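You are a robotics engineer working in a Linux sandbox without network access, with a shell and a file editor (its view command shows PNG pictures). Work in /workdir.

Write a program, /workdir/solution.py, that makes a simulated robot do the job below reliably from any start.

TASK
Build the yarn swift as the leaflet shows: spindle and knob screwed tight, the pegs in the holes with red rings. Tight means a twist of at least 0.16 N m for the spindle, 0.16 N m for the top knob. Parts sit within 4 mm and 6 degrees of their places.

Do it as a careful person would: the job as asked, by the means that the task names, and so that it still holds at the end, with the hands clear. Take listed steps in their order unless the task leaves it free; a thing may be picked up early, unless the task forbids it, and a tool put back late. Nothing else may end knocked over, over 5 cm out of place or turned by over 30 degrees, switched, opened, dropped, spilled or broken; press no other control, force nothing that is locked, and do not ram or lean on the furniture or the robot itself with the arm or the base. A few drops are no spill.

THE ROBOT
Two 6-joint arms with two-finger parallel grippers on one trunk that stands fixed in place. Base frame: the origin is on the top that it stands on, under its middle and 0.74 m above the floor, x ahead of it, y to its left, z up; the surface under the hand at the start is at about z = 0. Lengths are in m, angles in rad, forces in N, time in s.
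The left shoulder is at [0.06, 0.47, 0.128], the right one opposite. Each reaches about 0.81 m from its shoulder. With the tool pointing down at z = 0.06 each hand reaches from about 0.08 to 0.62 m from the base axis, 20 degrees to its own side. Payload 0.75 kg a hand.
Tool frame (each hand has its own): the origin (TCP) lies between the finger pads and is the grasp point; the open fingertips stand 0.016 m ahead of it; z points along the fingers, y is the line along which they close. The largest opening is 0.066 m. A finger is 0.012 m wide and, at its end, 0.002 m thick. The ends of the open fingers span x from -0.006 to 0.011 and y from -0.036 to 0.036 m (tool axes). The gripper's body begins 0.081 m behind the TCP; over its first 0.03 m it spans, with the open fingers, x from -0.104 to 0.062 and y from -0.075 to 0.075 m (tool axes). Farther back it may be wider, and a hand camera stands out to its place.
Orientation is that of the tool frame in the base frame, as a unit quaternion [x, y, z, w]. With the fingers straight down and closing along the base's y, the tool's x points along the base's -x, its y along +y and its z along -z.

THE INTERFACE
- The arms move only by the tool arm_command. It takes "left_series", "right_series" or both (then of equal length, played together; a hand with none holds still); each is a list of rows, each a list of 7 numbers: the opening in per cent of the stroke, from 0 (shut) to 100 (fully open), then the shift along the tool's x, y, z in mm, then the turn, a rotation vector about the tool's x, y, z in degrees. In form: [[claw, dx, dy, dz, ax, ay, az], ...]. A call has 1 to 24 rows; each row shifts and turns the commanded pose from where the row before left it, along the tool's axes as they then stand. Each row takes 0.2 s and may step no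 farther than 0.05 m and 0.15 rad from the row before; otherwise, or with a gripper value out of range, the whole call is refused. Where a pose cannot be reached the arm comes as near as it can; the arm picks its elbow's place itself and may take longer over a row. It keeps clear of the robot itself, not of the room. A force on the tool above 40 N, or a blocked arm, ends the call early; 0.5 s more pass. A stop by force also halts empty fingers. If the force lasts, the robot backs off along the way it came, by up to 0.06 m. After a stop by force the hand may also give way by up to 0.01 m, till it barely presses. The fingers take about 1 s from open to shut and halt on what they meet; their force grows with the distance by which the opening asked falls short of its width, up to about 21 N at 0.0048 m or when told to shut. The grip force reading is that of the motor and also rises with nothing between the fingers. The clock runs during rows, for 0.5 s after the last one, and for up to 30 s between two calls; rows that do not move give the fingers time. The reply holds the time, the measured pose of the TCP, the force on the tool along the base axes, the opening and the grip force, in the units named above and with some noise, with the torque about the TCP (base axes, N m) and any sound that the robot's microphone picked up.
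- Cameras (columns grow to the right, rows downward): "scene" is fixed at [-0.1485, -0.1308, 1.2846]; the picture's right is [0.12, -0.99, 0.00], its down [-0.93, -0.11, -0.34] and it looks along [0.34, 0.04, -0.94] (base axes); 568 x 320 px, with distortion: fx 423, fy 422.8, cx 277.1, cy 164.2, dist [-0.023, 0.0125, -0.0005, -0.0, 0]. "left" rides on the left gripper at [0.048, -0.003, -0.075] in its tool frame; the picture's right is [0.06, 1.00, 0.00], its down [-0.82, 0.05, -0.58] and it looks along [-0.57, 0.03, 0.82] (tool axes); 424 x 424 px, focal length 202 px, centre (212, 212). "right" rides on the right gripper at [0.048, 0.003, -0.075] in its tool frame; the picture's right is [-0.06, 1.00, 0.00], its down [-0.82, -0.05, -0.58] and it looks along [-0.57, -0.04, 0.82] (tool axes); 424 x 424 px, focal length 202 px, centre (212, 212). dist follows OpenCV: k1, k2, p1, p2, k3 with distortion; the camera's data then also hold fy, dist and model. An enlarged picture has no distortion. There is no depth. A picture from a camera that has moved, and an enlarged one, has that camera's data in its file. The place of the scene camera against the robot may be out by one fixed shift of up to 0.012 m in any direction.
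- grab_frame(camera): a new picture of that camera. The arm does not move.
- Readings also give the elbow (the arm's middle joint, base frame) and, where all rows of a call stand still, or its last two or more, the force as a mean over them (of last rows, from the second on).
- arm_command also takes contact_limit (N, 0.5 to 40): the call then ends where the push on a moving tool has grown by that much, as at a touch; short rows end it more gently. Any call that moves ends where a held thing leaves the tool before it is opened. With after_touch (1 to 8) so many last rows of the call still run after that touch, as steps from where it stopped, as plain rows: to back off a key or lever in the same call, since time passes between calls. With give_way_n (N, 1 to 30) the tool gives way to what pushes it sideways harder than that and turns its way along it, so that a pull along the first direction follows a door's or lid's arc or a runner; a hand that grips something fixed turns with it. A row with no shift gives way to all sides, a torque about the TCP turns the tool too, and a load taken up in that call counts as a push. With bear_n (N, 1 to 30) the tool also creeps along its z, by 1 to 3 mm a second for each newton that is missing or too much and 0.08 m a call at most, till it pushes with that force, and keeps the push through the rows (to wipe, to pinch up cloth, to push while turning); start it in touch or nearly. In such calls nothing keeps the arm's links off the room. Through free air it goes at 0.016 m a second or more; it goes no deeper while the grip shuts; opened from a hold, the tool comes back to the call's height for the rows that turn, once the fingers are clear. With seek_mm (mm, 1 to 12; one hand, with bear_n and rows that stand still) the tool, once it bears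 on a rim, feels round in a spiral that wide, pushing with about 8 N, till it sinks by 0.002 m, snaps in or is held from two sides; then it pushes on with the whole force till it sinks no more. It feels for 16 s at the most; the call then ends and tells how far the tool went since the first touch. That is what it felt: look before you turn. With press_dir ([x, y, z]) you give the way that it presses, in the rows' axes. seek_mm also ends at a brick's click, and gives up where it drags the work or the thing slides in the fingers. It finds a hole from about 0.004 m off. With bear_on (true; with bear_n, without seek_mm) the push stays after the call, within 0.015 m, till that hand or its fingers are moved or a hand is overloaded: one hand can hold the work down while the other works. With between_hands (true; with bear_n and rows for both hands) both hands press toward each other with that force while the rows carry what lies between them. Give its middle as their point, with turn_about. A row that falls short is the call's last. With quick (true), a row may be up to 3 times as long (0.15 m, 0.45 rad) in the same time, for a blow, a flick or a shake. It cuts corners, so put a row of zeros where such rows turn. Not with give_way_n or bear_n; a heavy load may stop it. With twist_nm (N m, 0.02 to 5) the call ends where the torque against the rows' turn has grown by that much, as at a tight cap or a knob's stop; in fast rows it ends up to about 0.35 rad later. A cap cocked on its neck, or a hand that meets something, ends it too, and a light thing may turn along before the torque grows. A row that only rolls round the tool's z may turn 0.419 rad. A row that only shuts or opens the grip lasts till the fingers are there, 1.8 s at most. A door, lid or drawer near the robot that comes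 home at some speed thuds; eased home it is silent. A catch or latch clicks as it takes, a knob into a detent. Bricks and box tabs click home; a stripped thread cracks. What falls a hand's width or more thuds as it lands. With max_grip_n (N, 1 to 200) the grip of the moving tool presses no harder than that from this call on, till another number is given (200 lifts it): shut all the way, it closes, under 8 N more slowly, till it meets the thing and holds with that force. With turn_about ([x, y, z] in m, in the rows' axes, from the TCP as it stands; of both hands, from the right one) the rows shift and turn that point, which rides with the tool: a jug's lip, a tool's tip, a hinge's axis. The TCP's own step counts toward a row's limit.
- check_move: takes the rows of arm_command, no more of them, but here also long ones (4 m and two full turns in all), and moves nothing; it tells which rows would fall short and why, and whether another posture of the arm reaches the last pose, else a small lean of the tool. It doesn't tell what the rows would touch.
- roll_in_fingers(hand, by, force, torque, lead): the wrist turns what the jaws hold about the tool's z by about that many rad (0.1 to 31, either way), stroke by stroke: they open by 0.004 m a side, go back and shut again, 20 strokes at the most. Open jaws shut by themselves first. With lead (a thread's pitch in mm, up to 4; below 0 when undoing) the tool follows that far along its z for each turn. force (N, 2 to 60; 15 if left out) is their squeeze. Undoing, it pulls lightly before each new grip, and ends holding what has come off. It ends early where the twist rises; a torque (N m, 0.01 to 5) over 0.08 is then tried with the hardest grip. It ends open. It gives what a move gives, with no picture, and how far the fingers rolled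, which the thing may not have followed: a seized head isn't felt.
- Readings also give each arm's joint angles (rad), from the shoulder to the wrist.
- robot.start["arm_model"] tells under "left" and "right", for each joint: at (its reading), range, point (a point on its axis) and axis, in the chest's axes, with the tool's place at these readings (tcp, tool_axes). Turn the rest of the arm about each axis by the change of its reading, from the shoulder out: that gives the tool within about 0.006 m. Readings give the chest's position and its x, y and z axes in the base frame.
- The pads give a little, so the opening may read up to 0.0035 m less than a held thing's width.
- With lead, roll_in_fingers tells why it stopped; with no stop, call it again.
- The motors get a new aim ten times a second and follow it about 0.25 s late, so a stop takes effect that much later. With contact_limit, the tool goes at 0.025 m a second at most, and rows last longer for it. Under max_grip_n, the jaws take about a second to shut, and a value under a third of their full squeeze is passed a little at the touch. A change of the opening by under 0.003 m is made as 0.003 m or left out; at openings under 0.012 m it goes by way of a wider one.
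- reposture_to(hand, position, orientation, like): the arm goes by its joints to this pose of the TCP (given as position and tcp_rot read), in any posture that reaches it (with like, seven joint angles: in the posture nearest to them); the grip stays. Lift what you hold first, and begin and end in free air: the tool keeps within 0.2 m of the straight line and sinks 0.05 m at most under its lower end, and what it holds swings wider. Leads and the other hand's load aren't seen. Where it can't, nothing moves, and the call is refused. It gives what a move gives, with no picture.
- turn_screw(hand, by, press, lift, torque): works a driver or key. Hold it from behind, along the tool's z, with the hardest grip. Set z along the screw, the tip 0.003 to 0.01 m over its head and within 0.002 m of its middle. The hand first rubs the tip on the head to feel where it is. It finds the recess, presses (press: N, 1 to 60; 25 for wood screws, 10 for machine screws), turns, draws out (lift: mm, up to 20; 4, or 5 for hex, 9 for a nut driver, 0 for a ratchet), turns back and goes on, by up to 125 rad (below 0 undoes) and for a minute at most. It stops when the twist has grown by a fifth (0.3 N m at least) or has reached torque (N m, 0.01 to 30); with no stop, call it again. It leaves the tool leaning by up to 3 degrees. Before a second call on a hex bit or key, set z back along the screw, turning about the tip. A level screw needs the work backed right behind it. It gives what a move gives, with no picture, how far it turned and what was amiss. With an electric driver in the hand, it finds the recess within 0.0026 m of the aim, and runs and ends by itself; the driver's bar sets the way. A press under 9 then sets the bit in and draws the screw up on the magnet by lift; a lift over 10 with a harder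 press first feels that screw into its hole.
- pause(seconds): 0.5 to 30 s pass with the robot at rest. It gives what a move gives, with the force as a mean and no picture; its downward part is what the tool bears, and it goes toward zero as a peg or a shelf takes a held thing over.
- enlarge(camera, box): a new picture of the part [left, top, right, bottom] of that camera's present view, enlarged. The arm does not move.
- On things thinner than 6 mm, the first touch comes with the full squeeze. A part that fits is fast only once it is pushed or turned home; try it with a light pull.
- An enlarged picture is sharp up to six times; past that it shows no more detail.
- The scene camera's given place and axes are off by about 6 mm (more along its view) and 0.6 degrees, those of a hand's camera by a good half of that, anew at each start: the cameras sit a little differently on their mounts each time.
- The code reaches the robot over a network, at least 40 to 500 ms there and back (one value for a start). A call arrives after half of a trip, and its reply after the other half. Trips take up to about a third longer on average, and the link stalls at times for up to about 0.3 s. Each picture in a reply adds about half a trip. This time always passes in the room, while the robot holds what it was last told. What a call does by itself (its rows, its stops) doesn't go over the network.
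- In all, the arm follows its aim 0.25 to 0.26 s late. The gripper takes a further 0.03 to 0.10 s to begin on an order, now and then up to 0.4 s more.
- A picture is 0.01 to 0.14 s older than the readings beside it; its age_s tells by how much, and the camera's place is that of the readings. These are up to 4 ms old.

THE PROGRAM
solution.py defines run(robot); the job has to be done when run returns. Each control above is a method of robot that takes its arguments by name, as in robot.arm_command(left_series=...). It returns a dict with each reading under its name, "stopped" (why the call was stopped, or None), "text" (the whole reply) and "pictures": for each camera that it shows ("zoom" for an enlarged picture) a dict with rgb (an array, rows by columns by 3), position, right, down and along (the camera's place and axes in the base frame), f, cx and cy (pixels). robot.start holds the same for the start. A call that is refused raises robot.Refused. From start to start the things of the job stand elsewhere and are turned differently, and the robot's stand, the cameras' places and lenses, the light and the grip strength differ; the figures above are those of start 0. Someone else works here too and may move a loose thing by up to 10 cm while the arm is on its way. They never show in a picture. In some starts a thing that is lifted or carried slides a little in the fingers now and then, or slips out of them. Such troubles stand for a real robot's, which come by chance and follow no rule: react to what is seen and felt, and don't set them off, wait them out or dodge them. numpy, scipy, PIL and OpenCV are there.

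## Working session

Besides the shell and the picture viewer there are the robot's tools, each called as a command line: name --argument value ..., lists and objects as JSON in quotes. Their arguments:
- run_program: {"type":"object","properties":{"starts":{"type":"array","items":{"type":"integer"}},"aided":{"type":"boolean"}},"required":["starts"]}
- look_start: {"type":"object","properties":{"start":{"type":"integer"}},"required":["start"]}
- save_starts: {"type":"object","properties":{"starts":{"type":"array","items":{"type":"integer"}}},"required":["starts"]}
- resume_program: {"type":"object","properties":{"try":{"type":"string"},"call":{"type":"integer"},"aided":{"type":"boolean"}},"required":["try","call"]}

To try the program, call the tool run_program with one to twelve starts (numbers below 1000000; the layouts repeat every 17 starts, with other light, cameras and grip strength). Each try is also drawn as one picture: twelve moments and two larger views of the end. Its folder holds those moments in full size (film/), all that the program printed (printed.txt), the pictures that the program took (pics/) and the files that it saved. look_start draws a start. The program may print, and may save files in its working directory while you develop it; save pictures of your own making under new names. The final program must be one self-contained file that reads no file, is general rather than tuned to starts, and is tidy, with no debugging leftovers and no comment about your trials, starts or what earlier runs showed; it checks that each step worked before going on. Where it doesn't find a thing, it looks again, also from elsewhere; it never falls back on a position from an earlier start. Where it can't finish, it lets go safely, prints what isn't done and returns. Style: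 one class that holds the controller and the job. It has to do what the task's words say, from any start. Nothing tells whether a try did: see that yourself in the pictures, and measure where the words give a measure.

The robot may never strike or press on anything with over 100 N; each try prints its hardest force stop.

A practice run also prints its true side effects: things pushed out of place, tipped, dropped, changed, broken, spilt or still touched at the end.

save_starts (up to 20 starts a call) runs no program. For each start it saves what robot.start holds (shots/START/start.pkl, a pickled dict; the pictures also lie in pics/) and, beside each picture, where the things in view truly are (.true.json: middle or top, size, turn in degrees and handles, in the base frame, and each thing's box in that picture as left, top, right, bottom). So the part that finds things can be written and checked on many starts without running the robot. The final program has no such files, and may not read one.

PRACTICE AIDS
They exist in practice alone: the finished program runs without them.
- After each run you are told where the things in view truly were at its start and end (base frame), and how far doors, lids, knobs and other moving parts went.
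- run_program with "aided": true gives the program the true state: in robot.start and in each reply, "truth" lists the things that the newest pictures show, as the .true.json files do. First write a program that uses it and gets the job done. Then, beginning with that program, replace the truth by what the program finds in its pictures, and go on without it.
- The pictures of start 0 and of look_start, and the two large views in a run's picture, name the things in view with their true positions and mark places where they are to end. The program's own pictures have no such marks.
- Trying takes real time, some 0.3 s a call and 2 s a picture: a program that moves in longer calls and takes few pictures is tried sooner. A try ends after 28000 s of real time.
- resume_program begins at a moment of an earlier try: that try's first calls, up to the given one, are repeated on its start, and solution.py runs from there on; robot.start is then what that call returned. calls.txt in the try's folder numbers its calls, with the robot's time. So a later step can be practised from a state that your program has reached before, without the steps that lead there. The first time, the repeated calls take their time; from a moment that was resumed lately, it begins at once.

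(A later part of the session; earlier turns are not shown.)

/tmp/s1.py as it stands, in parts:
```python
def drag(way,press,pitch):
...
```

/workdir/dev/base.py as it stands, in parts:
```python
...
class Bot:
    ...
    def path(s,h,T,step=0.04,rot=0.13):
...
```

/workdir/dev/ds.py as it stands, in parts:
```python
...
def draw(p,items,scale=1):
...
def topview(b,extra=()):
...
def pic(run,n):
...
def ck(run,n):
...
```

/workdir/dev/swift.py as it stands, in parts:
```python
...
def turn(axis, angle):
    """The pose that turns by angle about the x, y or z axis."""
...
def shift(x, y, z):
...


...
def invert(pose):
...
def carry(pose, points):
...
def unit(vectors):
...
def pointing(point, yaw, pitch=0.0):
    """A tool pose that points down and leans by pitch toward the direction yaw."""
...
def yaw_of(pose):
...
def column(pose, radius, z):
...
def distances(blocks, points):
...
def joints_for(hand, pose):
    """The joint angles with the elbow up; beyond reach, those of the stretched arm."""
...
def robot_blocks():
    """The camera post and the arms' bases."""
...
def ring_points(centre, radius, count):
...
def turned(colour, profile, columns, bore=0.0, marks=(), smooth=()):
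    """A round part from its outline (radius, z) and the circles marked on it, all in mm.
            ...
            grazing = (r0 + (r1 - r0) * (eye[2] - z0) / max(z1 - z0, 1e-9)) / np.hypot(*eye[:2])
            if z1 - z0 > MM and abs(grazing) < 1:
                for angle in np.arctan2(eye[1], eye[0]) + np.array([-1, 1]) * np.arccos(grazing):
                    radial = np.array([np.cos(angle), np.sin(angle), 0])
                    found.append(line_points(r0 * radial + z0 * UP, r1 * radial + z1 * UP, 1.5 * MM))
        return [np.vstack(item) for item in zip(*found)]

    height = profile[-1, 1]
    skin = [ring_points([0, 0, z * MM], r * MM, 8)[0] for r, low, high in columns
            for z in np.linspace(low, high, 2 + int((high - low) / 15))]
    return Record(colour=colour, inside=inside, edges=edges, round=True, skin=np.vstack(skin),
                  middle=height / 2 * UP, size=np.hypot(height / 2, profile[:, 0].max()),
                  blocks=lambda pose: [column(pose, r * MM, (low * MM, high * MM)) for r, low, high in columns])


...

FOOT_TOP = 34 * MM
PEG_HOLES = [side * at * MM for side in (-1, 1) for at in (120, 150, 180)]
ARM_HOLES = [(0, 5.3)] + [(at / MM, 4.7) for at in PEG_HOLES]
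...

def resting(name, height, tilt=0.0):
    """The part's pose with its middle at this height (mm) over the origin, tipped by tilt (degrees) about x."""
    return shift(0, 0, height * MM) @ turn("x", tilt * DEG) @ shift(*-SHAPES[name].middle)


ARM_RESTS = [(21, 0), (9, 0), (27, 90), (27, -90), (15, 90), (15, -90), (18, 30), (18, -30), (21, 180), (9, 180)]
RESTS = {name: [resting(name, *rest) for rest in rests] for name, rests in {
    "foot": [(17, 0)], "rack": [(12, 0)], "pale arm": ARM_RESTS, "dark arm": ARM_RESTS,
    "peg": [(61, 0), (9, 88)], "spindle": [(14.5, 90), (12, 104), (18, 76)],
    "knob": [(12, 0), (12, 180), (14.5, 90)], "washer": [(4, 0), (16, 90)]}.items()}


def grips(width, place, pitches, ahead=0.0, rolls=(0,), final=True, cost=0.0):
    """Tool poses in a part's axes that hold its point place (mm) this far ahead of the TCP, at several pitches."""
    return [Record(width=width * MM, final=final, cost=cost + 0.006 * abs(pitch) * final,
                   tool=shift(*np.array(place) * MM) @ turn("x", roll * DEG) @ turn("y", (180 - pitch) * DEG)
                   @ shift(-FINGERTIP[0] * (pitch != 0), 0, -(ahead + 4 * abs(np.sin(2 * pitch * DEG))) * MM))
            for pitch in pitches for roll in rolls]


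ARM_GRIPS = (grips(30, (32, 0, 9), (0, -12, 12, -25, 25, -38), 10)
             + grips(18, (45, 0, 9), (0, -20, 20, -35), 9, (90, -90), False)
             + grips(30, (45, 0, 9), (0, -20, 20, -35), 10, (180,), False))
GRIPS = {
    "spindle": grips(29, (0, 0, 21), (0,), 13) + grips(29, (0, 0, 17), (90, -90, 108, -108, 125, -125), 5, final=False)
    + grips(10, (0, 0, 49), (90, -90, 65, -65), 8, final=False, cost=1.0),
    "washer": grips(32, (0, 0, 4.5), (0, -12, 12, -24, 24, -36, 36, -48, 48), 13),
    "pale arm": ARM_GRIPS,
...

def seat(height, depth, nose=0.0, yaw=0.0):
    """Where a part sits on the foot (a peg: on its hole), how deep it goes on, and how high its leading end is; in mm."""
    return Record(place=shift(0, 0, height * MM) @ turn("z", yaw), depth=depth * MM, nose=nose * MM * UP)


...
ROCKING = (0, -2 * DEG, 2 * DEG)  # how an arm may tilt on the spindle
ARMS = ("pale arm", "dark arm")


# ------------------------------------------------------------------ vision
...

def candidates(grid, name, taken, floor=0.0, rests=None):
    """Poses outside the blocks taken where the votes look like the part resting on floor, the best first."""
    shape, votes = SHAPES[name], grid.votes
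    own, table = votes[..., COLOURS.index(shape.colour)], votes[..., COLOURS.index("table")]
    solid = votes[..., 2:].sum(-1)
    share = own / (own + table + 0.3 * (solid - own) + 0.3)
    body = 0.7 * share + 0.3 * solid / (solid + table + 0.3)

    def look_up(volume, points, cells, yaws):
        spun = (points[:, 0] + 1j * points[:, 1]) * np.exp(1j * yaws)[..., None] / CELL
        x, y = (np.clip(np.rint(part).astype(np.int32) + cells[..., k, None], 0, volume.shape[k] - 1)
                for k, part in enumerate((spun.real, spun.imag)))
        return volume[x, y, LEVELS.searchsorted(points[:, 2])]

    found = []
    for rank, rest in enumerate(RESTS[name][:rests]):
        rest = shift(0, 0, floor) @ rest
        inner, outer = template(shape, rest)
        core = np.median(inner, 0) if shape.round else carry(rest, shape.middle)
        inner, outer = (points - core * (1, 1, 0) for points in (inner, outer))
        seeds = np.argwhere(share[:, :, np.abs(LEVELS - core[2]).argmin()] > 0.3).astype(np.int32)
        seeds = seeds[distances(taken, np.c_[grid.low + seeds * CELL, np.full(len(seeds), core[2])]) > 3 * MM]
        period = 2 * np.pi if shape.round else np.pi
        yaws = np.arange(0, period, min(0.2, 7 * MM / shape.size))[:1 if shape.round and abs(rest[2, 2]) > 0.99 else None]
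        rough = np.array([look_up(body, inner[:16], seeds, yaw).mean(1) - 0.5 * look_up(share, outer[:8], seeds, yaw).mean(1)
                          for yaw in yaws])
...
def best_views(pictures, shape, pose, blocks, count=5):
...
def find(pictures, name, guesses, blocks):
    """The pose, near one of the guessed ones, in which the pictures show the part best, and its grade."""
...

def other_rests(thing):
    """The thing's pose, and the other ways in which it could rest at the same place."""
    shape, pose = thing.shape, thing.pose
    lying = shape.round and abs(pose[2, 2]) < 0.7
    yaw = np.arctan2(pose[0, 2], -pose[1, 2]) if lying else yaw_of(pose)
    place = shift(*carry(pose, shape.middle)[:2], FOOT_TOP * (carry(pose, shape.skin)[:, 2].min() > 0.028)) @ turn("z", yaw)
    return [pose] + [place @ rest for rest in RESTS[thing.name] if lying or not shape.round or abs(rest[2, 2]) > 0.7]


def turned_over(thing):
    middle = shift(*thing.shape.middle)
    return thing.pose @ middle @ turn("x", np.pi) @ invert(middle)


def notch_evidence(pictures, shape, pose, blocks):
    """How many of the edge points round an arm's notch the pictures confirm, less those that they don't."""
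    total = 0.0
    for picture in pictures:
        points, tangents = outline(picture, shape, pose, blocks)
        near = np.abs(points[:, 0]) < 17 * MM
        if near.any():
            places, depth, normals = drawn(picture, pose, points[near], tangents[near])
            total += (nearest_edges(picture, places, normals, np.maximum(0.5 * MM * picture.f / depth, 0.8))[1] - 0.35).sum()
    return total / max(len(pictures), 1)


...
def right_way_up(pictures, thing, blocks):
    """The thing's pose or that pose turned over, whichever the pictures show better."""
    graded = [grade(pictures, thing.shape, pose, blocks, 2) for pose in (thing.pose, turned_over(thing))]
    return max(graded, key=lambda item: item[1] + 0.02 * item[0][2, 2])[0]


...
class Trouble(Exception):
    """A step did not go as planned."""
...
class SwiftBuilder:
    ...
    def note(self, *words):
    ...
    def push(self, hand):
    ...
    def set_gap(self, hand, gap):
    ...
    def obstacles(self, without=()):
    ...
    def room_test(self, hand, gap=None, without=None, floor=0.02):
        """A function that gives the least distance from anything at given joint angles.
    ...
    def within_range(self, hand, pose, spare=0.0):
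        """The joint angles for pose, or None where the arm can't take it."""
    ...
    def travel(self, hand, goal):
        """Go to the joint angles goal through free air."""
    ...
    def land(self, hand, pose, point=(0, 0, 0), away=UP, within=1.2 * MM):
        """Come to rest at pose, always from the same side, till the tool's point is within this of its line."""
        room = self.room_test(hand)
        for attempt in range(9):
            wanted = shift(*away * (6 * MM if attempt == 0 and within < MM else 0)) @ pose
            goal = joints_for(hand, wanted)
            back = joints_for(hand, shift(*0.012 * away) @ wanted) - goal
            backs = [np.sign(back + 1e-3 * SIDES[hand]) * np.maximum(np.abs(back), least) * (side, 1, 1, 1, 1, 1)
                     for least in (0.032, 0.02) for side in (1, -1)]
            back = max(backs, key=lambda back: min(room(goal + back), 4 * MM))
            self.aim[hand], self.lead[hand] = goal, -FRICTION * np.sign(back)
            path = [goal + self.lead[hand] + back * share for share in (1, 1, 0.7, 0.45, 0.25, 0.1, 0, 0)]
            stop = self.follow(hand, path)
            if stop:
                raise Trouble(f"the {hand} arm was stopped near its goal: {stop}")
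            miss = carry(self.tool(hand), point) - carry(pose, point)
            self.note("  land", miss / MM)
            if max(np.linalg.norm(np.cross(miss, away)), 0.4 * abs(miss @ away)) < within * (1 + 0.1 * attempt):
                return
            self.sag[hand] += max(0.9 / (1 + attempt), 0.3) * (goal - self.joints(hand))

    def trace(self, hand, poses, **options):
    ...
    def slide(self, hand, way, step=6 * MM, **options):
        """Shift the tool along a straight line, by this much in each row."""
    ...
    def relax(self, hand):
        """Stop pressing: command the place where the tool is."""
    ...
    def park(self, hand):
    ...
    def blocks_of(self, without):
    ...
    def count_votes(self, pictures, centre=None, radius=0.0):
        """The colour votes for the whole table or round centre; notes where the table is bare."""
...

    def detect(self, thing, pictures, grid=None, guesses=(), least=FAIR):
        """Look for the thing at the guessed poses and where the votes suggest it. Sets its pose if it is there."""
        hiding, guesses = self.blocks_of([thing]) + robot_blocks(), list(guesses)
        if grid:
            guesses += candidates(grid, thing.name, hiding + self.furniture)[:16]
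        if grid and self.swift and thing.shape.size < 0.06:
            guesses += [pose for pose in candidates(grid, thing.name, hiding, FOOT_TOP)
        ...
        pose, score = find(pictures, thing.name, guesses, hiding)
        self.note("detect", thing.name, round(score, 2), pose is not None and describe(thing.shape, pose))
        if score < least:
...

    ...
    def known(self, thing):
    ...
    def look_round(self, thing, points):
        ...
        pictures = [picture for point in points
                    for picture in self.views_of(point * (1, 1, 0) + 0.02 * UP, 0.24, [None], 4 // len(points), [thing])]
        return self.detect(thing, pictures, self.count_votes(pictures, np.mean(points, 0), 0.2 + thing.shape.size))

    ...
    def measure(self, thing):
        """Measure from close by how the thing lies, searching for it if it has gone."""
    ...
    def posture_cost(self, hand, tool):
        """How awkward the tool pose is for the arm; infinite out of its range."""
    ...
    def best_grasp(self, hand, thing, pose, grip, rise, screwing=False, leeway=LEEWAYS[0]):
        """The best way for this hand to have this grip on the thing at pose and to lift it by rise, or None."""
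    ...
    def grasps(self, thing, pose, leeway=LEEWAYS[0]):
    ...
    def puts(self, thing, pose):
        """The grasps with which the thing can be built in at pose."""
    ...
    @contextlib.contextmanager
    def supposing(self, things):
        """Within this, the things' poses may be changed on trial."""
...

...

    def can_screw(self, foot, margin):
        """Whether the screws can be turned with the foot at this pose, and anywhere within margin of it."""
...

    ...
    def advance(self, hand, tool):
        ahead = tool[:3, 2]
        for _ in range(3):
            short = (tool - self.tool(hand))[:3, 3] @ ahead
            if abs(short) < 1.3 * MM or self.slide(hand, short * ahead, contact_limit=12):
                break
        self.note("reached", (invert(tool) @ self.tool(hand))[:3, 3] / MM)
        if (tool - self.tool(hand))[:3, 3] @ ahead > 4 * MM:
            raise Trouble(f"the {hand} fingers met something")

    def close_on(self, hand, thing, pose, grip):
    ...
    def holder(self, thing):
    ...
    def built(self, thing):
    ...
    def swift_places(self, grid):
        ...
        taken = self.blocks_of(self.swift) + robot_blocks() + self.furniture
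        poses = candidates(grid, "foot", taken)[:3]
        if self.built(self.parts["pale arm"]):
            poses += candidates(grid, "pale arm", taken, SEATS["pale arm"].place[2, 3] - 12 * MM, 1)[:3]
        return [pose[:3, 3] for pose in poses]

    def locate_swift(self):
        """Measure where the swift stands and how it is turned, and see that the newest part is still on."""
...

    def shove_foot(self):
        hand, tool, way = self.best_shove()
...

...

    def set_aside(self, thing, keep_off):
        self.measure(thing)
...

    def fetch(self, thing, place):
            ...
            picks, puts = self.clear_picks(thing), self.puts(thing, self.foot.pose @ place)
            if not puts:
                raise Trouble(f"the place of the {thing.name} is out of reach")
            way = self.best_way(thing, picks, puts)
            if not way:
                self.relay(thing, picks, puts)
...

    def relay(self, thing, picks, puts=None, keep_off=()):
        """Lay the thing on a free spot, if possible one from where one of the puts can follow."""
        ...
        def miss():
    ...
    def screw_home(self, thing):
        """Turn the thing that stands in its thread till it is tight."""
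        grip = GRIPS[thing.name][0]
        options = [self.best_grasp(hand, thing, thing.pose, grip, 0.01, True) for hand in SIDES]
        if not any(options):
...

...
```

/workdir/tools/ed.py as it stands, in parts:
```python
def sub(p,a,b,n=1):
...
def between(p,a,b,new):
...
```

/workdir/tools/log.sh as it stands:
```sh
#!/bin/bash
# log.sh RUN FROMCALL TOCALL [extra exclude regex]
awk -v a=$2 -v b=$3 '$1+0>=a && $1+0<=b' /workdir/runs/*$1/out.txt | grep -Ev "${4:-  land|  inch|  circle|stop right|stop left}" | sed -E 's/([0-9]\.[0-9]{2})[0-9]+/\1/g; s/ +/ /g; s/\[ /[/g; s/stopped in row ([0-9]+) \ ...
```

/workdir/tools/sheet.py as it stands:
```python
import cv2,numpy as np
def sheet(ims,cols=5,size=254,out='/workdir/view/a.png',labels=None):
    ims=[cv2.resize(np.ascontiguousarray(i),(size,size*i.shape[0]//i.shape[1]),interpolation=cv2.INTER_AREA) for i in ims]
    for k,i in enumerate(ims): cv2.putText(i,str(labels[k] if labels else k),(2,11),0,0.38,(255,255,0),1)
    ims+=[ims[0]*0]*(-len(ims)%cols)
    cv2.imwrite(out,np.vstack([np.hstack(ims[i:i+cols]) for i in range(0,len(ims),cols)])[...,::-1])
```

```bash
cd /workdir; tools/log.sh 031_start65 128 205 "  inch|  circle"; echo; tools/log.sh 031_start68 130 182 "  inch|  circle"; echo;  tools/log.sh 031_start66 349 392 "  inch"
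```

```text
132 270 in hand spindle 0.63 [-0.74 0.06 2.24 0.11 2.01 -0. ]
137 279 in hand spindle 0.63 [0.64 0.03 3.36 0.05 0.22 -0. ]
137 279 sight 0.77 [-0.1 -0.47 -0.78] [-0.12 0.3 0.01]
138 282 land [-1.99 2.95 0.25]
139 285 land [0.11 0.75 0.29]
141 287 rim 8.41 [4.2 -7.84]
143 290 land [-0.06 -0.92 6.27]
144 292 land [2.6 0.36 3.48]
145 295 land [4.67 0.26 3.28]
146 297 land [5.07 -0.49 3.37]
147 299 land [3.39 -0.06 3.3 ]
148 302 land [4.65 -0.57 3.19]
149 304 land [2.29 0.4 3. ]
150 306 land [2.75 0.19 2.89]
151 308 land [2.53 0.32 2.91]
151 308 lower 13.81 7.11 [2.53 0.32] [2.7, -5.1, 18.0]
153 313 wiggle 0.8 10.09 [-2.5 -0.47] [0.4, -7.5, 21.4]
155 318 wiggle 1.5 9.56 [-2.36 -0.17] [-0.7, -8.2, 23.1]
155 318 TROUBLE the spindle does not find its thread
159 323 ===== putting on the spindle real 500 cpu 41
167 342 swift 0.72 [-8.81 -7.98 0.35 0. ]
174 357 in hand spindle 0.61 [-0.28 0.04 11.27 -0.11 3.41 0.01]
174 357 sight 0.77 [-0.41 3.49 -0.26] [-0.27 0.33 0.04]
175 360 land [-1.52 0.58 -2.04]
177 362 rim 7.37 [6.24 -4.04]
179 366 land [-1.42 -0.21 4.1 ]
180 368 land [0.1 0.24 -0.12]
182 370 lower 5.92 6.07 [0.84 1.23] [-0.8, -1.6, 8.5]
183 374 stroke None -0.97 0.06 [181.84 -102.66 71.14] [1.3, 1.6, 6.5] 28.0
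184 378 stroke None 0.97 0.06 [179.54 -105.39 70.62] [-1.3, -1.7, 1.9] 28.0
185 381 stroke None 2.57 0.08 [179.58 -105.26 70.19] [-1.0, -3.1, 5.5] 28.0
185 381 first stroke 3.05
188 385 ===== tightening the spindle real 592 cpu 43
193 394 swift 0.5 [-1.61 -1.17 1.36 -0. ]
197 405 last look spindle 0.53 [-0.66 0.1 1.75 0.37 0.52 -0.09]
198 407 land [-1.76 2.07 -0.12]
199 410 land [0.26 -0.08 0.6 ]
200 412 reached [-0.02 0.34 0.3 ]
201 413 gap spindle 28.0
202 418 stroke None -0.9 0.03 [179.24 -104.87 60.65] [0.0, 0.0, 3.8] 28.0
203 422 stroke None 0.92 0.06 [179.7 -104.91 60.23] [0.0, -2.3, 0.7] 28.0
204 425 stroke None 2.59 0.07 [179.34 -105.48 59.79] [0.2, -1.9, 4.5] 28.0
204 425 height 1.57

130 253 in hand spindle 0.66 [-3.5 -0.46 1.87 0.17 2.32 0. ]
135 262 in hand spindle 0.69 [-3.65 -0.38 5.12 -0.1 3.83 0.01]
135 262 sight 0.83 [-0.21 0.12 -0.79] [0.04 0.08 -0. ]
136 265 land [0.06 3.71 0.08]
137 267 land [-0.22 -0.21 1.23]
140 271 rim 7.87 [5.21 -6.62]
142 274 land [-1.04 -0.02 4.88]
143 276 land [-0.25 0.26 -0.4 ]
145 279 lower 6.61 6.57 [0.14 0.8 ] [-1.4, -3.0, 13.0]
147 283 wiggle 0.8 6.47 [0.34 0.54] [-2.3, -1.7, 14.0]
148 287 stroke None -0.9 0.04 [236.04 -154.11 69.58] [0.0, 1.6, 4.0] 27.79
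149 290 stroke None 1.07 0.02 [230.42 -152.77 70.11] [-0.2, 0.1, 0.2] 27.79
150 294 stroke None 2.56 0.07 [233.56 -148.12 69.75] [-0.3, -3.1, 6.6] 27.79
150 294 first stroke -0.21
152 303 TROUBLE the thread of the spindle does not catch
154 305 ===== putting on the spindle real 425 cpu 19
160 322 swift 0.86 [1.57 -2.6 -1.23 0. ]
166 336 in hand spindle 0.67 [-3.05 -0.31 9.04 -0.18 2.2 0.01]
166 336 sight 0.81 [-1.87 0.93 1.06] [0.1 0.29 0. ]
167 339 land [0.42 3.03 0.46]
168 342 land [0.31 0.2 -1.09]
170 344 rim 8.56 [-2.28 -8.5 ]
172 348 land [0.25 -0.3 4.65]
173 350 land [-1.03 -0.3 0.54]
174 352 land [-0.3 0.63 -0.49]
176 355 lower 6.07 7.26 [-0.71 0.3 ] [-2.4, -3.6, 16.4]
177 358 stroke None -0.04 0.01 [232.87 -154.42 72.61] [1.3, 3.5, 0.8] 27.79
178 362 stroke None 1.83 0.09 [231.31 -151.26 72.08] [-1.3, -1.8, 2.9] 27.79
179 364 stroke None 2.58 0.06 [232.65 -150.36 71.96] [-1.4, -3.6, 6.0] 27.79
179 364 first stroke 1.02
182 367 ===== tightening the spindle real 513 cpu 20

349 615 in hand knob 0.62 [-2.32 0.21 1.41 0.3 -0.85 0. ]
354 625 in hand knob 0.64 [-1.8 0.12 1.14 0.54 -0.92 0. ]
354 625 sight 0.79 [0.14 0.03 -0.61] [0.02 -0.07 -0.03]
355 629 land [-0.48 -0.85 0.55]
358 631 rim 7.22 [5.29 -8.95]
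360 635 land [-0.26 -1.47 5.97]
361 637 land [-0.01 -0.01 0.93]
363 639 lower 4.82 5.92 [0.48 -0.12] [-4.5, -1.8, 18.0]
364 644 stroke None -0.89 0.05 [221.71 -314.63 108.33] [-1.3, -0.1, -4.0] 27.0
365 648 stroke None 0.9 0.05 [220.41 -313.11 107.81] [-2.3, -3.2, 12.2] 27.0
366 651 stroke None 2.62 0.03 [221.72 -313.61 108. ] [0.4, -1.5, -4.6] 27.0
366 651 first stroke 0.39
368 660 TROUBLE the thread of the knob does not catch
370 663 ===== putting on the knob real 1046 cpu 63
376 678 swift 0.72 [-0.8 3.28 0.7 0.18]
382 693 in hand knob 0.64 [-1.22 0.09 0. 0.95 -1.6 0.01]
382 693 sight 0.76 [0.74 -3.91 -0.32] [0.24 -0.03 0.23]
383 696 land [0.05 1.75 0.95]
386 699 rim 7.61 [-0.28 -7.45]
388 702 land [-1.12 1.06 6.16]
389 705 land [1.01 -0.2 0.33]
390 707 land [-0.46 0.44 0.14]
392 709 lower 5.44 6.31 [0.77 0.39] [-3.6, -3.2, 19.8]
```

```bash
cd /workdir; tools/log.sh 031_start70 325 392 "  inch|  circle"; echo; tools/log.sh 031_start73 200 245 "  inch|  circle"; echo;  tools/log.sh 031_start73 362 400; echo; tools/log.sh 031_start73 640 690 zzz; awk '$1==379' runs/031_start73/replies.txt | cut -c1-500
```

```text
327 683 detect pale arm 0.69 [179.8 58.2 9.8 59.7 0.3]
327 683 way pale arm left left 1.7
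331 698 last look pale arm 0.71 [0.92 -0.58 1.84 -0.22 0.42 0. ]
332 700 land [-1.72 -0.06 -1.16]
333 703 land [0. -0.37 -0.47]
334 705 reached [1.28 -0.84 -0.42]
335 706 gap pale arm 29.7
337 708 in hand pale arm 0.71 [-2.46 0.06 1.28 -0.16 0.24 0.06]
341 712 in hand pale arm 0.59 [-2.96 -0.06 2.03 -0.25 0.14 0.21]
341 712 sight 0.6 [-0.53 1.17 -0.72] [0.26 0.12 -0. ]
342 716 land [-3.51 -0.3 5.04]
343 718 land [1.27 -0.73 0.41]
344 721 land [0.55 0.52 -1.44]
347 724 lower 17.89 2.5 [1.44 -1.22] [-0.4, -0.2, 4.4]
349 728 wiggle 0.8 17.79 [1.55 -1.1 ] [-0.3, 2.1, 7.5]
350 732 wiggle 1.5 17.77 [1.65 -0.67] [-0.2, -1.9, 5.1]
352 738 wiggle 3.0 17.92 [2.19 -3.47] [-0.8, 5.3, 6.0]
354 745 wiggle 4.5 17.77 [2.41 -4.43] [-1.6, 6.3, 9.5]
355 750 wiggle 6.0 17.52 [2.05 -4.02] [-0.4, 7.0, 4.2]
355 750 TROUBLE the pale arm does not go into its place
361 757 ===== putting on the pale arm real 1054 cpu 66
367 774 swift 0.73 [-2.76 -1.4 0.47 -0. ]
373 782 detect dark arm 0.77 [503. -117.5 22.6 87. 0.6]
373 782 cross (np.float64(3.61), np.float64(1.39))
379 810 in hand pale arm 0.58 [-3.19 -0.08 1.89 -0.33 1.36 0.25]
379 810 sight 0.64 [-0.61 1.18 -0.69] [0.24 -0.03 -0. ]
380 814 land [0.12 -0.25 4.86]
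381 816 land [0.27 0.33 -0.41]
385 820 lower 17.86 2.5 [0.57 -0.55] [0.6, 4.0, 9.3]
389 828 wiggle 0.8 -0.61 [0.42 -0.44] [0.3, 3.4, 7.9]
392 831 ===== putting on the dark arm real 1207 cpu 83

200 420 ===== putting on the washer real 601 cpu 23
205 427 swift 0.65 [-1.21 -5.71 -0.98 -0. ]
211 443 detect washer 0.71 [244.3 204.5 4.4 -0.3 1. ]
211 443 way washer left left 1.9
214 448 last look washer 0.86 [0.29 0.26 -0.05 0.16 -0.93 0.01]
215 451 land [0.23 -1.85 -1.06]
216 453 land [0.32 -0.35 0.92]
217 455 reached [-0. 0.94 -1.02]
218 457 gap washer 0.0
219 458 TROUBLE the left fingers missed the washer
222 462 ===== putting on the washer real 649 cpu 26
228 478 swift 0.62 [0.2 0.05 0.16 -0. ]
235 494 detect washer 0.0 False
235 494 search washer
241 504 detect washer 0.68 [175.6 271.3 4.4 0.6 1.3]
245 510 detect washer 0.85 [175.4 271.4 5. 0.6 0.4]
245 510 way washer left left 2.0

362 743 wiggle 1.5 6.13 [0.36 -0.07] [1.4, 0.6, 8.5]
365 751 wiggle 3.0 -3.08 [0.37 -0.32] [0.1, 1.2, 7.0]
368 756 ===== putting on the knob real 1097 cpu 70
375 765 swift 0.6 [-0.82 0.88 0.56 0.99]
379 779 TROUBLE the right arm was stopped on its way: out of reach
379 779 ===== putting on the knob real 1134 cpu 72
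386 789 swift 0.63 [0.14 -0.29 -0.39 0.02]
390 800 detect knob 0.54 [181.2 -524.7 10.8 16. 0.2]
390 800 relay knob [0.3 -0.56 0. ] right right
393 810 last look knob 0.59 [-0.43 -0.16 1.67 -0.24 0.12 -0.01]
395 814 reached [-0.49 -0.63 -0.95]
396 816 gap knob 28.6
398 818 in hand knob 0.7 [-0.25 -0.15 2.17 0.02 -0.18 0. ]

641 1294 last look peg 0.62 [-0.26 0.59 2.32 -0.31 -0.19 0.22]
642 1297 land [0.16 1.63 -1.88]
643 1300 land [-0.54 0.5 -0.98]
645 1303 reached [0.68 -0.64 0.59]
646 1304 gap peg 19.2
648 1306 in hand peg 0.61 [-1.2 -0.12 1.75 -0.15 -0.4 0. ]
652 1311 in hand peg 0.61 [-0.96 -0.07 1.42 0.04 -0.27 -0. ]
652 1311 sight 0.66 [-0.03 -0.73 -0.67] [1.25 -1.75 -0.3 ]
653 1316 land [-0.55 4.05 8.14]
654 1318 land [0.79 -1.69 -0.18]
655 1320 land [-1.34 -0.07 0.81]
656 1323 land [-0.14 -0.51 -0.68]
658 1324 peg 0.58 0.69 [0.08 0.15 -7.36] [0.08 -2.51 17.51]
660 1330 peg 0.25 0.71 [2.34 -2.18 -3.45] [-1.1 -3.1 9.62]
660 1330 TROUBLE the peg and its hole can't be made out
664 1336 ===== setting a peg in the dark arm real 2050 cpu 107
672 1354 swift 0.65 [0.03 0.18 0.22 -1.79]
677 1366 in hand peg 0.63 [1.18 0.12 -0.16 0.26 -3.15 0. ]
677 1366 sight 0.64 [0.93 -1.18 -1.71] [0.46 0.04 -0.66]
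678 1371 land [0.37 1.62 4.95]
679 1374 land [-0.03 -0.96 2.54]
680 1376 land [0.02 0.13 0.15]
682 1378 peg 0.64 0.67 [-0.33 0.23 0.25] [-0.28 -0.86 8.9 ]
684 1380 peg 0.69 0.66 [-0.18 0.2 -3.5 ] [0.27 -0.61 2.93]
687 1384 ===== setting a peg in the dark arm real 2127 cpu 111
379 arm_command 778.9 ('right', [0.1888, -0.5434, 0.0984], [1.8, -1.5, 0.5], [0.02, 0.09, 0.0], 0.0656) ["right hand out of reach, approached as far as the arm can: row 17 (row 17: the arm would meet the robot's body; short by 0.002 m and 0.087 rad)"]
```

```bash
cd /workdir; cat > /tmp/e.py <<'E'
from tools.ed import *
sub('b_shapes','skin = [ring_points([0, 0, z * MM], r * MM, 8)[0] for','skin = [ring_points([0, 0, z * MM], r * MM, max(8, int(r / 2.3)))[0] for')
between('b_shapes','def resting(','def grips(','''def resting(name, height, tilt=0.0):
    """The part's pose with its middle at this height (mm) over the origin, tipped by tilt (degrees) about x."""
    return shift(0, 0, height * MM) @ turn("x", tilt * DEG) @ shift(*-SHAPES[name].middle)


def leaning(name, tilt, slope=0.0):
    """The part's pose with its lowest point on the table, tipped by tilt about x and by slope about y (degrees)."""
    pose = turn("y", slope * DEG) @ resting(name, 0, tilt)
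    return shift(0, 0, -carry(pose, SHAPES[name].skin)[:, 2].min()) @ pose


ARM_RESTS = [(21, 0), (9, 0), (27, 90), (27, -90), (15, 90), (15, -90), (18, 30), (18, -30), (21, 180), (9, 180)]
RESTS = {name: [resting(name, *rest) for rest in rests] for name, rests in {
    "foot": [(17, 0)], "rack": [(12, 0)], "pale arm": ARM_RESTS, "dark arm": ARM_RESTS,
    "peg": [(61, 0), (9, 88)], "spindle": [(14.5, 90), (12, 104), (18, 76)],
    "knob": [(12, 0), (12, 180), (14.5, 90)], "washer": [(4, 0), (16, 90)]}.items()}
# How a part may lie after a fall: on top of a rack or the foot, or leaning on something.
ARM_LEANS = [(tilt, side * slope) for tilt in (0, 90) for slope in (3, 6, 10, 15, 22) for side in (-1, 1)]
ODD_RESTS = {name: [shift(0, 0, floor) @ leaning(name, tilt) for floor in (24 * MM, FOOT_TOP) for tilt in tilts]
             + [leaning(name, *lean) for lean in leans] for name, (tilts, leans) in {
    "pale arm": ((0, 90), ARM_LEANS), "dark arm": ((0, 90), ARM_LEANS),
    "peg": ((88,), [(tilt,) for tilt in (20, 45, 60, 75, 105, 120, 135)]),
    "spindle": ((76, 90, 104), [(tilt,) for tilt in (35, 55, 125, 145)]),
    "knob": ((0, 90, 180), [(45,), (135,)]), "washer": ((0,), [(25,), (50,), (70,)])}.items()}


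''')
sub('c_y','''def candidates(grid, name, taken, floor=0.0, rests=None):
    """Poses outside the blocks taken where the votes look like the part resting on floor, the best first."""''','''def candidates(grid, name, taken, rests):
    """Poses outside the blocks taken where the votes look like the part in one of these rests, the best first."""''')
sub('c_y','''    for rank, rest in enumerate(RESTS[name][:rests]):
        rest = shift(0, 0, floor) @ rest
''','''    for rank, rest in enumerate(rests):
''')
between('c_y','def other_rests(','def notch_evidence(','''def rolled(thing, angle):
    middle = shift(*thing.shape.middle)
    return thing.pose @ middle @ turn("x", angle) @ invert(middle)


def other_rests(thing):
    """The thing's pose, and the other ways in which it could rest at the same place."""
    shape, pose = thing.shape, thing.pose
    lying = shape.round and abs(pose[2, 2]) < 0.7
    yaw = np.arctan2(pose[0, 2], -pose[1, 2]) if lying else yaw_of(pose)
    place = shift(*carry(pose, shape.middle)[:2], FOOT_TOP * (carry(pose, shape.skin)[:, 2].min() > 0.028)) @ turn("z", yaw)
    if thing.name in ARMS and abs(pose[2, 0]) > 0.03:
        return [rolled(thing, angle * DEG) for angle in range(0, 360, 30)]
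    return [pose] + [place @ rest for rest in RESTS[thing.name] if lying or not shape.round or abs(rest[2, 2]) > 0.7]


''')
sub('c_y','(thing.pose, turned_over(thing))','(thing.pose, rolled(thing, np.pi))')
sub('e_find','turned_over(thing)','rolled(thing, np.pi)')
between('e_find','    def detect(','        self.note("detect"','''    def odd_places(self, thing, grid):
        """Where a thing that has fallen might lie: on the swift, or on or against something else."""
        seat, others = SEATS[thing.name], self.blocks_of([thing]) + robot_blocks() + self.furniture
        places = [shift(0, 0, high) @ self.foot.pose @ seat.place for high in (0, seat.depth) if thing.name != "peg"]
        return places + [pose for pose in candidates(grid, thing.name, others, ODD_RESTS[thing.name])
                         if distances(others, carry(pose, thing.shape.skin)).min() < 8 * MM][:20]

    def detect(self, thing, pictures, grid=None, guesses=(), least=FAIR):
        """Look for the thing at the guessed poses or where the votes suggest it. Sets its pose if it is there."""
        hiding = self.blocks_of([thing]) + robot_blocks()
        if grid:
            guesses = candidates(grid, thing.name, hiding + self.furniture, RESTS[thing.name])[:16]
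        pose, score = find(pictures, thing.name, guesses, hiding)
        if grid and self.swift and thing.name in ODD_RESTS and score < CLEAR:
            odd = find(pictures, thing.name, self.odd_places(thing, grid), hiding)
            pose, score = odd if odd[1] > score + 0.04 else (pose, score)
''')
sub('h_job','candidates(grid, "foot", taken)[:3]','candidates(grid, "foot", taken, RESTS["foot"])[:3]')
sub('h_job','candidates(grid, "pale arm", taken, SEATS["pale arm"].place[2, 3] - 12 * MM, 1)[:3]','candidates(grid, "pale arm", taken, [SEATS["pale arm"].place])[:3]')
E
PYTHONPATH=. python3 /tmp/e.py; cat tools/ed.py; tools/log.sh 031_start76 355 445; tools/log.sh 031_start79 95 175;  tools/log.sh 031_start75 405 505; tail -n 3 runs/031_start7[569]/printed.txt | cut -c1-200
```

```text
def sub(p,a,b,n=1):
    p='/workdir/src/'+p+'.py' if '/' not in p else '/workdir/'+p; s=open(p).read(); assert s.count(a)>=1,(p,a); assert n==0 or s.count(a)==n,(p,a,s.count(a)); open(p,'w').write(s.replace(a,b))
def between(p,a,b,new):
    p='/workdir/src/'+p+'.py' if '/' not in p else '/workdir/'+p; s=open(p).read(); i=s.index(a); j=s.index(b,i) if b else len(s); open(p,'w').write(s[:i]+new+s[j:])
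356 712 reached [-0.02 -0.79 0.27]
357 713 gap pale arm 29.49
359 715 in hand pale arm 0.73 [0.47 0.27 -1.86 0.11 -0.25 0.14]
360 719 DROP pale arm [288.6 -181.4 178.4 110.5 0.5]
362 722 TROUBLE the pale arm slipped out of the right hand
362 722 ===== putting on the pale arm real 983 cpu 58
367 730 swift 0.66 [-0.24 0.05 -0.2 0. ]
373 738 detect dark arm 0.76 [503.5 -132.7 21.1 90.4 0.2]
379 754 detect pale arm 0.05 [293.6 -177.1 24.1 109.8 177.6]
379 754 search pale arm
380 765 detect pale arm 0.0 False
439 863 detect pale arm 0.27 [231.6 -185.2 20.3 128.3 1.8]
439 863 TROUBLE the pale arm is nowhere to be seen
439 863 ===== putting on the pale arm real 1189 cpu 88
444 890 swift 0.66 [-0. -0.14 0.14 -0. ]
97 182 in hand spindle 0.63 [0.4 -0.25 -1.04 -0.46 1.78 0.01]
99 190 DROP spindle [199.3 -76.6 115.1 -151. 0.9]
101 192 TROUBLE the spindle slipped out of the right hand
101 192 ===== putting on the spindle real 280 cpu 15
106 200 swift 0.67 [-0.08 0.08 -0.17 0. ]
110 206 detect spindle 0.0 False
110 206 search spindle
113 214 detect spindle 0.0 False
172 303 detect spindle 0.33 [526.9 -172.3 10.3 -164.5 61.4]
172 303 TROUBLE the spindle is nowhere to be seen
172 303 ===== putting on the spindle real 421 cpu 24
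406 924 reached [-0.91 -0.37 -1.27]
407 925 gap pale arm 29.7
409 927 in hand pale arm 0.76 [0.25 0.02 -0.48 0.17 -0.36 0.41]
410 932 DROP pale arm [163.1 -146.3 177.6 84.3 0.8]
412 935 TROUBLE the pale arm slipped out of the right hand
412 935 ===== putting on the pale arm real 1234 cpu 81
417 944 swift 0.64 [0.05 0.02 -0.12 -0. ]
423 954 detect dark arm 0.67 [464.5 -114.5 19.1 88.7 1.1]
429 970 detect pale arm 0.0 False
429 970 search pale arm
431 982 detect pale arm 0.0 False
490 1092 detect pale arm 0.7 [62.8 -134.4 8. 83.7 1.9]
497 1112 detect pale arm 0.76 [61.4 -134.6 8.9 83.8 1. ]
497 1112 cross (np.float64(22.87), np.float64(3.07))
503 1148 detect pale arm 0.77 [61.6 -134.9 9. 83.8 1. ]
503 1148 TROUBLE there is no room to take the pale arm
503 1148 ===== putting on the pale arm real 1535 cpu 134
==> runs/031_start75/printed.txt <==
While putting on the pale arm: there is no room to take the pale arm
While putting on the pale arm: there is no room to take the pale arm
While putting on the pale arm: there is no room to take the pale arm

==> runs/031_start76/printed.txt <==
While putting on the pale arm: the pale arm is nowhere to be seen
While putting on the pale arm: the pale arm is nowhere to be seen
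While putting on the pale arm: the pale arm is nowhere to be seen

==> runs/031_start79/printed.txt <==
While putting on the spindle: the spindle is nowhere to be seen
While putting on the spindle: the spindle is nowhere to be seen
While putting on the spindle: the spindle is nowhere to be seen
```

```bash
cd /workdir; cat > /tmp/e.py <<'E'
from tools.ed import *
sub('e_find','0.24, [None], 4 // len(points), [thing])]','0.24, [None], 4 // len(points), self.things)]')
E
PYTHONPATH=. python3 /tmp/e.py; cat > /tmp/a2.py <<'E'
import sys; sys.path.insert(0,'/workdir/dev')
from ds import *
import time
ims=[]
for run,c,rng,name in (('031_start76',439,(380,439),'pale arm'),('031_start79',172,(113,172),'spindle')):
    b=ck(run,c); b.note=lambda *a:print(*a)
    ns=[n for n in range(*rng) if os.path.exists(f'/workdir/runs/{run}/p/{n}.pkl')]
    P=[pic(run,n) for n in ns]; t0=time.time()
    th=b.parts[name]; b.detect(th,P,b.count_votes(P)); print(time.time()-t0)
    ims+=[draw(p,[(th.shape,th.pose)],2) for p in best_views(P,th.shape,th.pose,(),3)]
sheet(ims,3,480)
E
tools/py /tmp/a2.py
```

```text
detect pale arm 0.49 [ 254.8 -204.5   44.   128.     1.2]
34.107935667037964
detect spindle 0.33 [ 526.9 -172.3   10.3 -164.5   61.4]
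16.696840047836304
```

View /workdir/view/a.png

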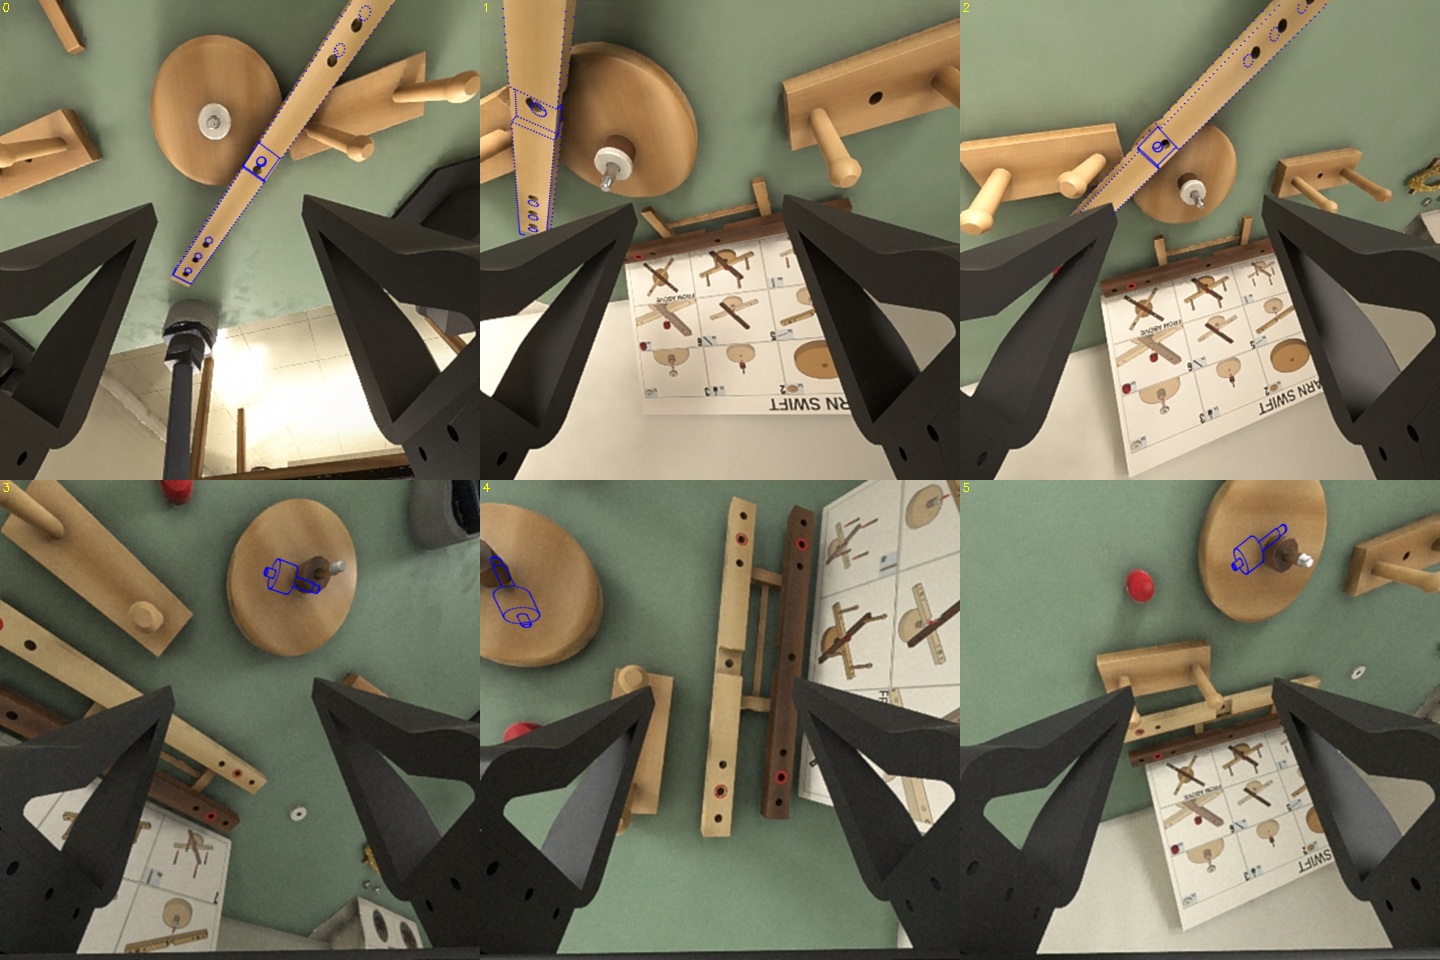

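```bash
cd /workdir; cat > /tmp/e.py <<'E'
from tools.ed import *
sub('b_shapes','"spindle": ((76, 90, 104), [','"spindle": ((0, 76, 90, 104), [')
sub('b_shapes','(12, 104), (18, 76)]','(12, 104), (18, 76), (34.5, 0)]')
between('f_plan','    def can_screw(','\x00' if 0 else None,'''    def can_screw(self, margin):
        """Whether the screws can be turned with the foot where it is, and anywhere within margin of that."""
        places = [shift(x, y, 0) @ self.foot.pose for x, y in margin * np.array([(-1, 0), (1, 0), (0, -1), (0, 1)])]
        return all(any(all(self.best_grasp(hand, self.parts[name], foot @ SEATS[name].place, GRIPS[name][0], 10 * MM + HOVER, True)
                           for foot in places) for hand in SIDES) for name in SCREWS if not self.parts[name].tight)

    def best_press(self, group, way):
        """The best hand, and its pose with the shut fingertips on the first thing of the group, to drag that by way."""
        thing, ahead, options = group[0], unit(way), []
        middle = carry(thing.pose, thing.shape.middle)
        for offset in PRESS_SPOTS.get(thing.name, np.zeros((1, 3))) @ thing.pose[:3, :3].T:
            line = middle + offset + np.arange(60, -20, -1)[:, None] * MM * UP
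            spot = line[(distances(thing.shape.blocks(thing.pose), line) < 0).argmax()]
            astray = np.linalg.norm(offset[:2] - ahead[:2] * max(offset @ ahead, 0))
            for hand, yaw, pitch in itertools.product(SIDES, range(0, 360, 30), (0, 20, 35, 50)):
                if astray < 0.02 + 0.04 * thing.shape.round:
                    tool = pointing(spot, yaw * DEG, pitch * DEG) @ shift(*-FINGERTIP)
                    stations = [shift(*step) @ tool for step in (0 * UP, STANDOFF * UP, way, way + STANDOFF * UP)]
                    options.append((30 * astray + 0.02 * pitch + sum(self.posture_cost(hand, pose) for pose in stations[::3]),
                                    hand, stations))
        rooms = {hand: self.room_test(hand, 0, thing, 0) for hand in SIDES}
        for cost, hand, stations in sorted(options, key=lambda option: option[0]):
            qs = [self.within_range(hand, pose) for pose in stations]
            if cost < np.inf and all(q is not None for q in qs) and min(map(rooms[hand], qs[:2])) > 4 * MM:
                with self.supposing(group, way):
                    if min(map(self.room_test(hand, 0, thing, 0), qs[2:])) > 4 * MM:
                        return hand, stations[0]
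        return None

    def best_drag(self, group, suits):
        """How to drag the group of things a short way so that their place suits: the hand, its pose and the way."""
        blocks = self.obstacles(group)
        skin = np.vstack([carry(thing.pose, thing.shape.skin) for thing in group])
        least = min(distances(blocks, skin).min() - MM, 5 * MM)
        for length, angle in itertools.product((0.025, 0.04, 0.06, 0.09, 0.13), np.arange(0, 360, 15) * DEG):
            way = length * np.array([np.cos(angle), np.sin(angle), 0])
            if all(distances(blocks, skin + share * way).min() > least for share in (0.25, 0.5, 0.75, 1)):
                with self.supposing(group, way):
                    suited = suits()
                press = suited and self.best_press(group, way)
                if press:
                    return *press, way
        return None
''')
between('f_plan','    def supposing(','        try:','''    def supposing(self, things, way=(0, 0, 0)):
        """Within this, the things are shifted by way and their poses may be changed on trial."""
        poses = [thing.pose for thing in things]
        for thing in things:
            thing.pose = shift(*way) @ thing.pose
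''')
sub('b_shapes','''

def seat(''','''# Where the fingertips may press on a large thing to drag it, from its middle.
PRESS_SPOTS = {"foot": np.vstack([ring_points([0, 0, 0], radius, 16)[0] for radius in (0.04, 0.06)]),
               **dict.fromkeys(ARMS, np.outer([-0.19, -0.15, -0.1, -0.06, -0.025, 0.025, 0.06, 0.1, 0.15, 0.19], (1, 0, 0)))}


def seat(''')
sub('b_shapes','''ARMS = ("pale arm", "dark arm")
''','')
sub('b_shapes','''FOOT_TOP = 34 * MM
''','''ARMS = ("pale arm", "dark arm")
FOOT_TOP = 34 * MM
''')
between('h_job','    def shove_foot(','    def set_aside(','''    def drag(self, group, suits):
        """Drag the group of things, with the fingertips on the first, to a place that suits. Returns whether there is one."""
        plan = self.best_drag(group, suits)
        if not plan:
            return False
        hand, tool, way = plan
        self.note("drag", group[0].name, hand, way / MM)
        if self.held[hand]:
            self.relay(self.held[hand], self.picks(self.held[hand]))
            return True
        self.park(OTHER[hand])
        self.set_gap(hand, 0)
        self.travel(hand, joints_for(hand, shift(*STANDOFF * UP) @ tool))
        self.land(hand, shift(0, 0, 30 * MM) @ tool, FINGERTIP, UP, 2 * MM)
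        self.slide(hand, -27 * MM * UP, contact_limit=8)
        while self.push(hand) < 7:
            if (self.tool(hand) - tool)[2, 3] < -10 * MM or self.slide(hand, -2 * MM * UP):
                raise Trouble(f"the {hand} fingers missed the {group[0].name}")
        start, moved = self.tool(hand), np.zeros(3)
        for _ in range(3):
            if np.linalg.norm(way - moved) > 5 * MM and np.linalg.norm(self.state[f"{hand}_force"][:2]) < 22:
                self.slide(hand, way - moved, 4 * MM, contact_limit=25)
                moved = (self.tool(hand) - start)[:3, 3] * (1, 1, 0)
                self.note("  dragged", moved / MM, self.state[f"{hand}_force"])
        for thing in group:
            thing.pose = shift(*moved) @ thing.pose
        self.relax(hand)
        self.slide(hand, STANDOFF * UP)
        return True

    def free_screws(self):
        """Drag the swift, if need be, to where its screws can be turned."""
        for _ in range(4):
            if not self.can_screw(4 * MM) and self.drag(self.swift, lambda: self.can_screw(12 * MM)):
                self.locate_swift()

    def clear_picks(self, thing):
        """The ways to take the thing, once it is dragged into the open or a loose part in the way is set aside."""
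        for _ in range(4):
            if not self.holder(thing):
                self.measure(thing)
            picks = self.picks(thing)
            if picks:
                return picks
            if thing.rack or not self.drag([thing], lambda: self.grasps(thing, thing.pose)):
                skin = carry(thing.pose, thing.shape.skin)
                loose = [(distances(other.shape.blocks(other.pose), skin).min(), other) for other in self.parts.values()
                         if self.known(other) and other is not thing and not self.built(other)]
                gap, other = min(loose, key=lambda item: item[0], default=(1, None))
                if gap > 0.04:
                    break
                self.set_aside(other, [column(shift(*point[:2], 0), 0.04, (0, 0.03)) for point in skin[::4]])
        raise Trouble(f"there is no room to take the {thing.name}")

''')
sub('h_job','''            if not puts:
                raise Trouble(f"the place of the {thing.name} is out of reach")
''','''            if not puts:
                self.drag(self.swift, lambda: self.puts(thing, self.foot.pose @ place))
                raise Trouble(f"the place of the {thing.name} was out of reach")
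''')
sub('h_job','''        for _ in range(3):
            if not self.can_screw(self.foot.pose, 4 * MM):
                self.shove_foot()
                self.locate_swift()
''','''        self.free_screws()
''')
sub('h_job','''        grip = GRIPS[thing.name][0]
        options =''','''        self.free_screws()
        grip = GRIPS[thing.name][0]
        options =''')
sub('g_handle','''            if abs(short) < 1.3 * MM or self.slide(hand, short * ahead, contact_limit=12):
                break
''','''            if abs(short) < 1.3 * MM or self.slide(hand, short * ahead, contact_limit=12):
                break
            if self.push(hand) > 9:
                self.relax(hand)
                break
''')
sub('d_motion','''                return
            self.sag[hand] += max(''','''                return
            if self.push(hand) > 10 and miss[2] > 1.5 * MM:
                raise Trouble(f"the {hand} hand met something near its goal")
            self.sag[hand] += max(''')
E
PYTHONPATH=. python3 /tmp/e.py; cat > /tmp/a2.py <<'E'
import sys; sys.path.insert(0,'/workdir/dev')
from ds import *
import time
b=ck('031_start63',85); t0=time.time(); print(b.can_screw(4*MM))
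p=b.best_drag(b.swift,lambda:b.can_screw(12*MM)); print(p and (p[0],p[1][:3,3],p[1][:3,2],p[2]),time.time()-t0)
b=ck('031_start75',503); t0=time.time(); th=b.parts['pale arm']
p=b.best_drag([th],lambda:b.grasps(th,th.pose)); print(p and (p[0],p[1][:3,3],p[1][:3,2],p[2]),time.time()-t0)
sheet([topview(b)],1,700)
run='031_start79'; b=ck(run,172); b.note=lambda *a:print(*a)
P=[pic(run,n) for n in range(113,172) if os.path.exists(f'/workdir/runs/{run}/p/{n}.pkl')]
th=b.parts['spindle']; b.detect(th,P,b.count_votes(P))
E
tools/py /tmp/a2.py
```

```text
False
('right', array([ 0.19, -0.08,  0.05]), array([ 0.,  0., -1.]), array([0.06, 0.  , 0.  ])) 1.2068102359771729
None 0.5149304866790771
detect spindle 0.6 [199.  -74.8  67.2  -3.8   0.3]
```

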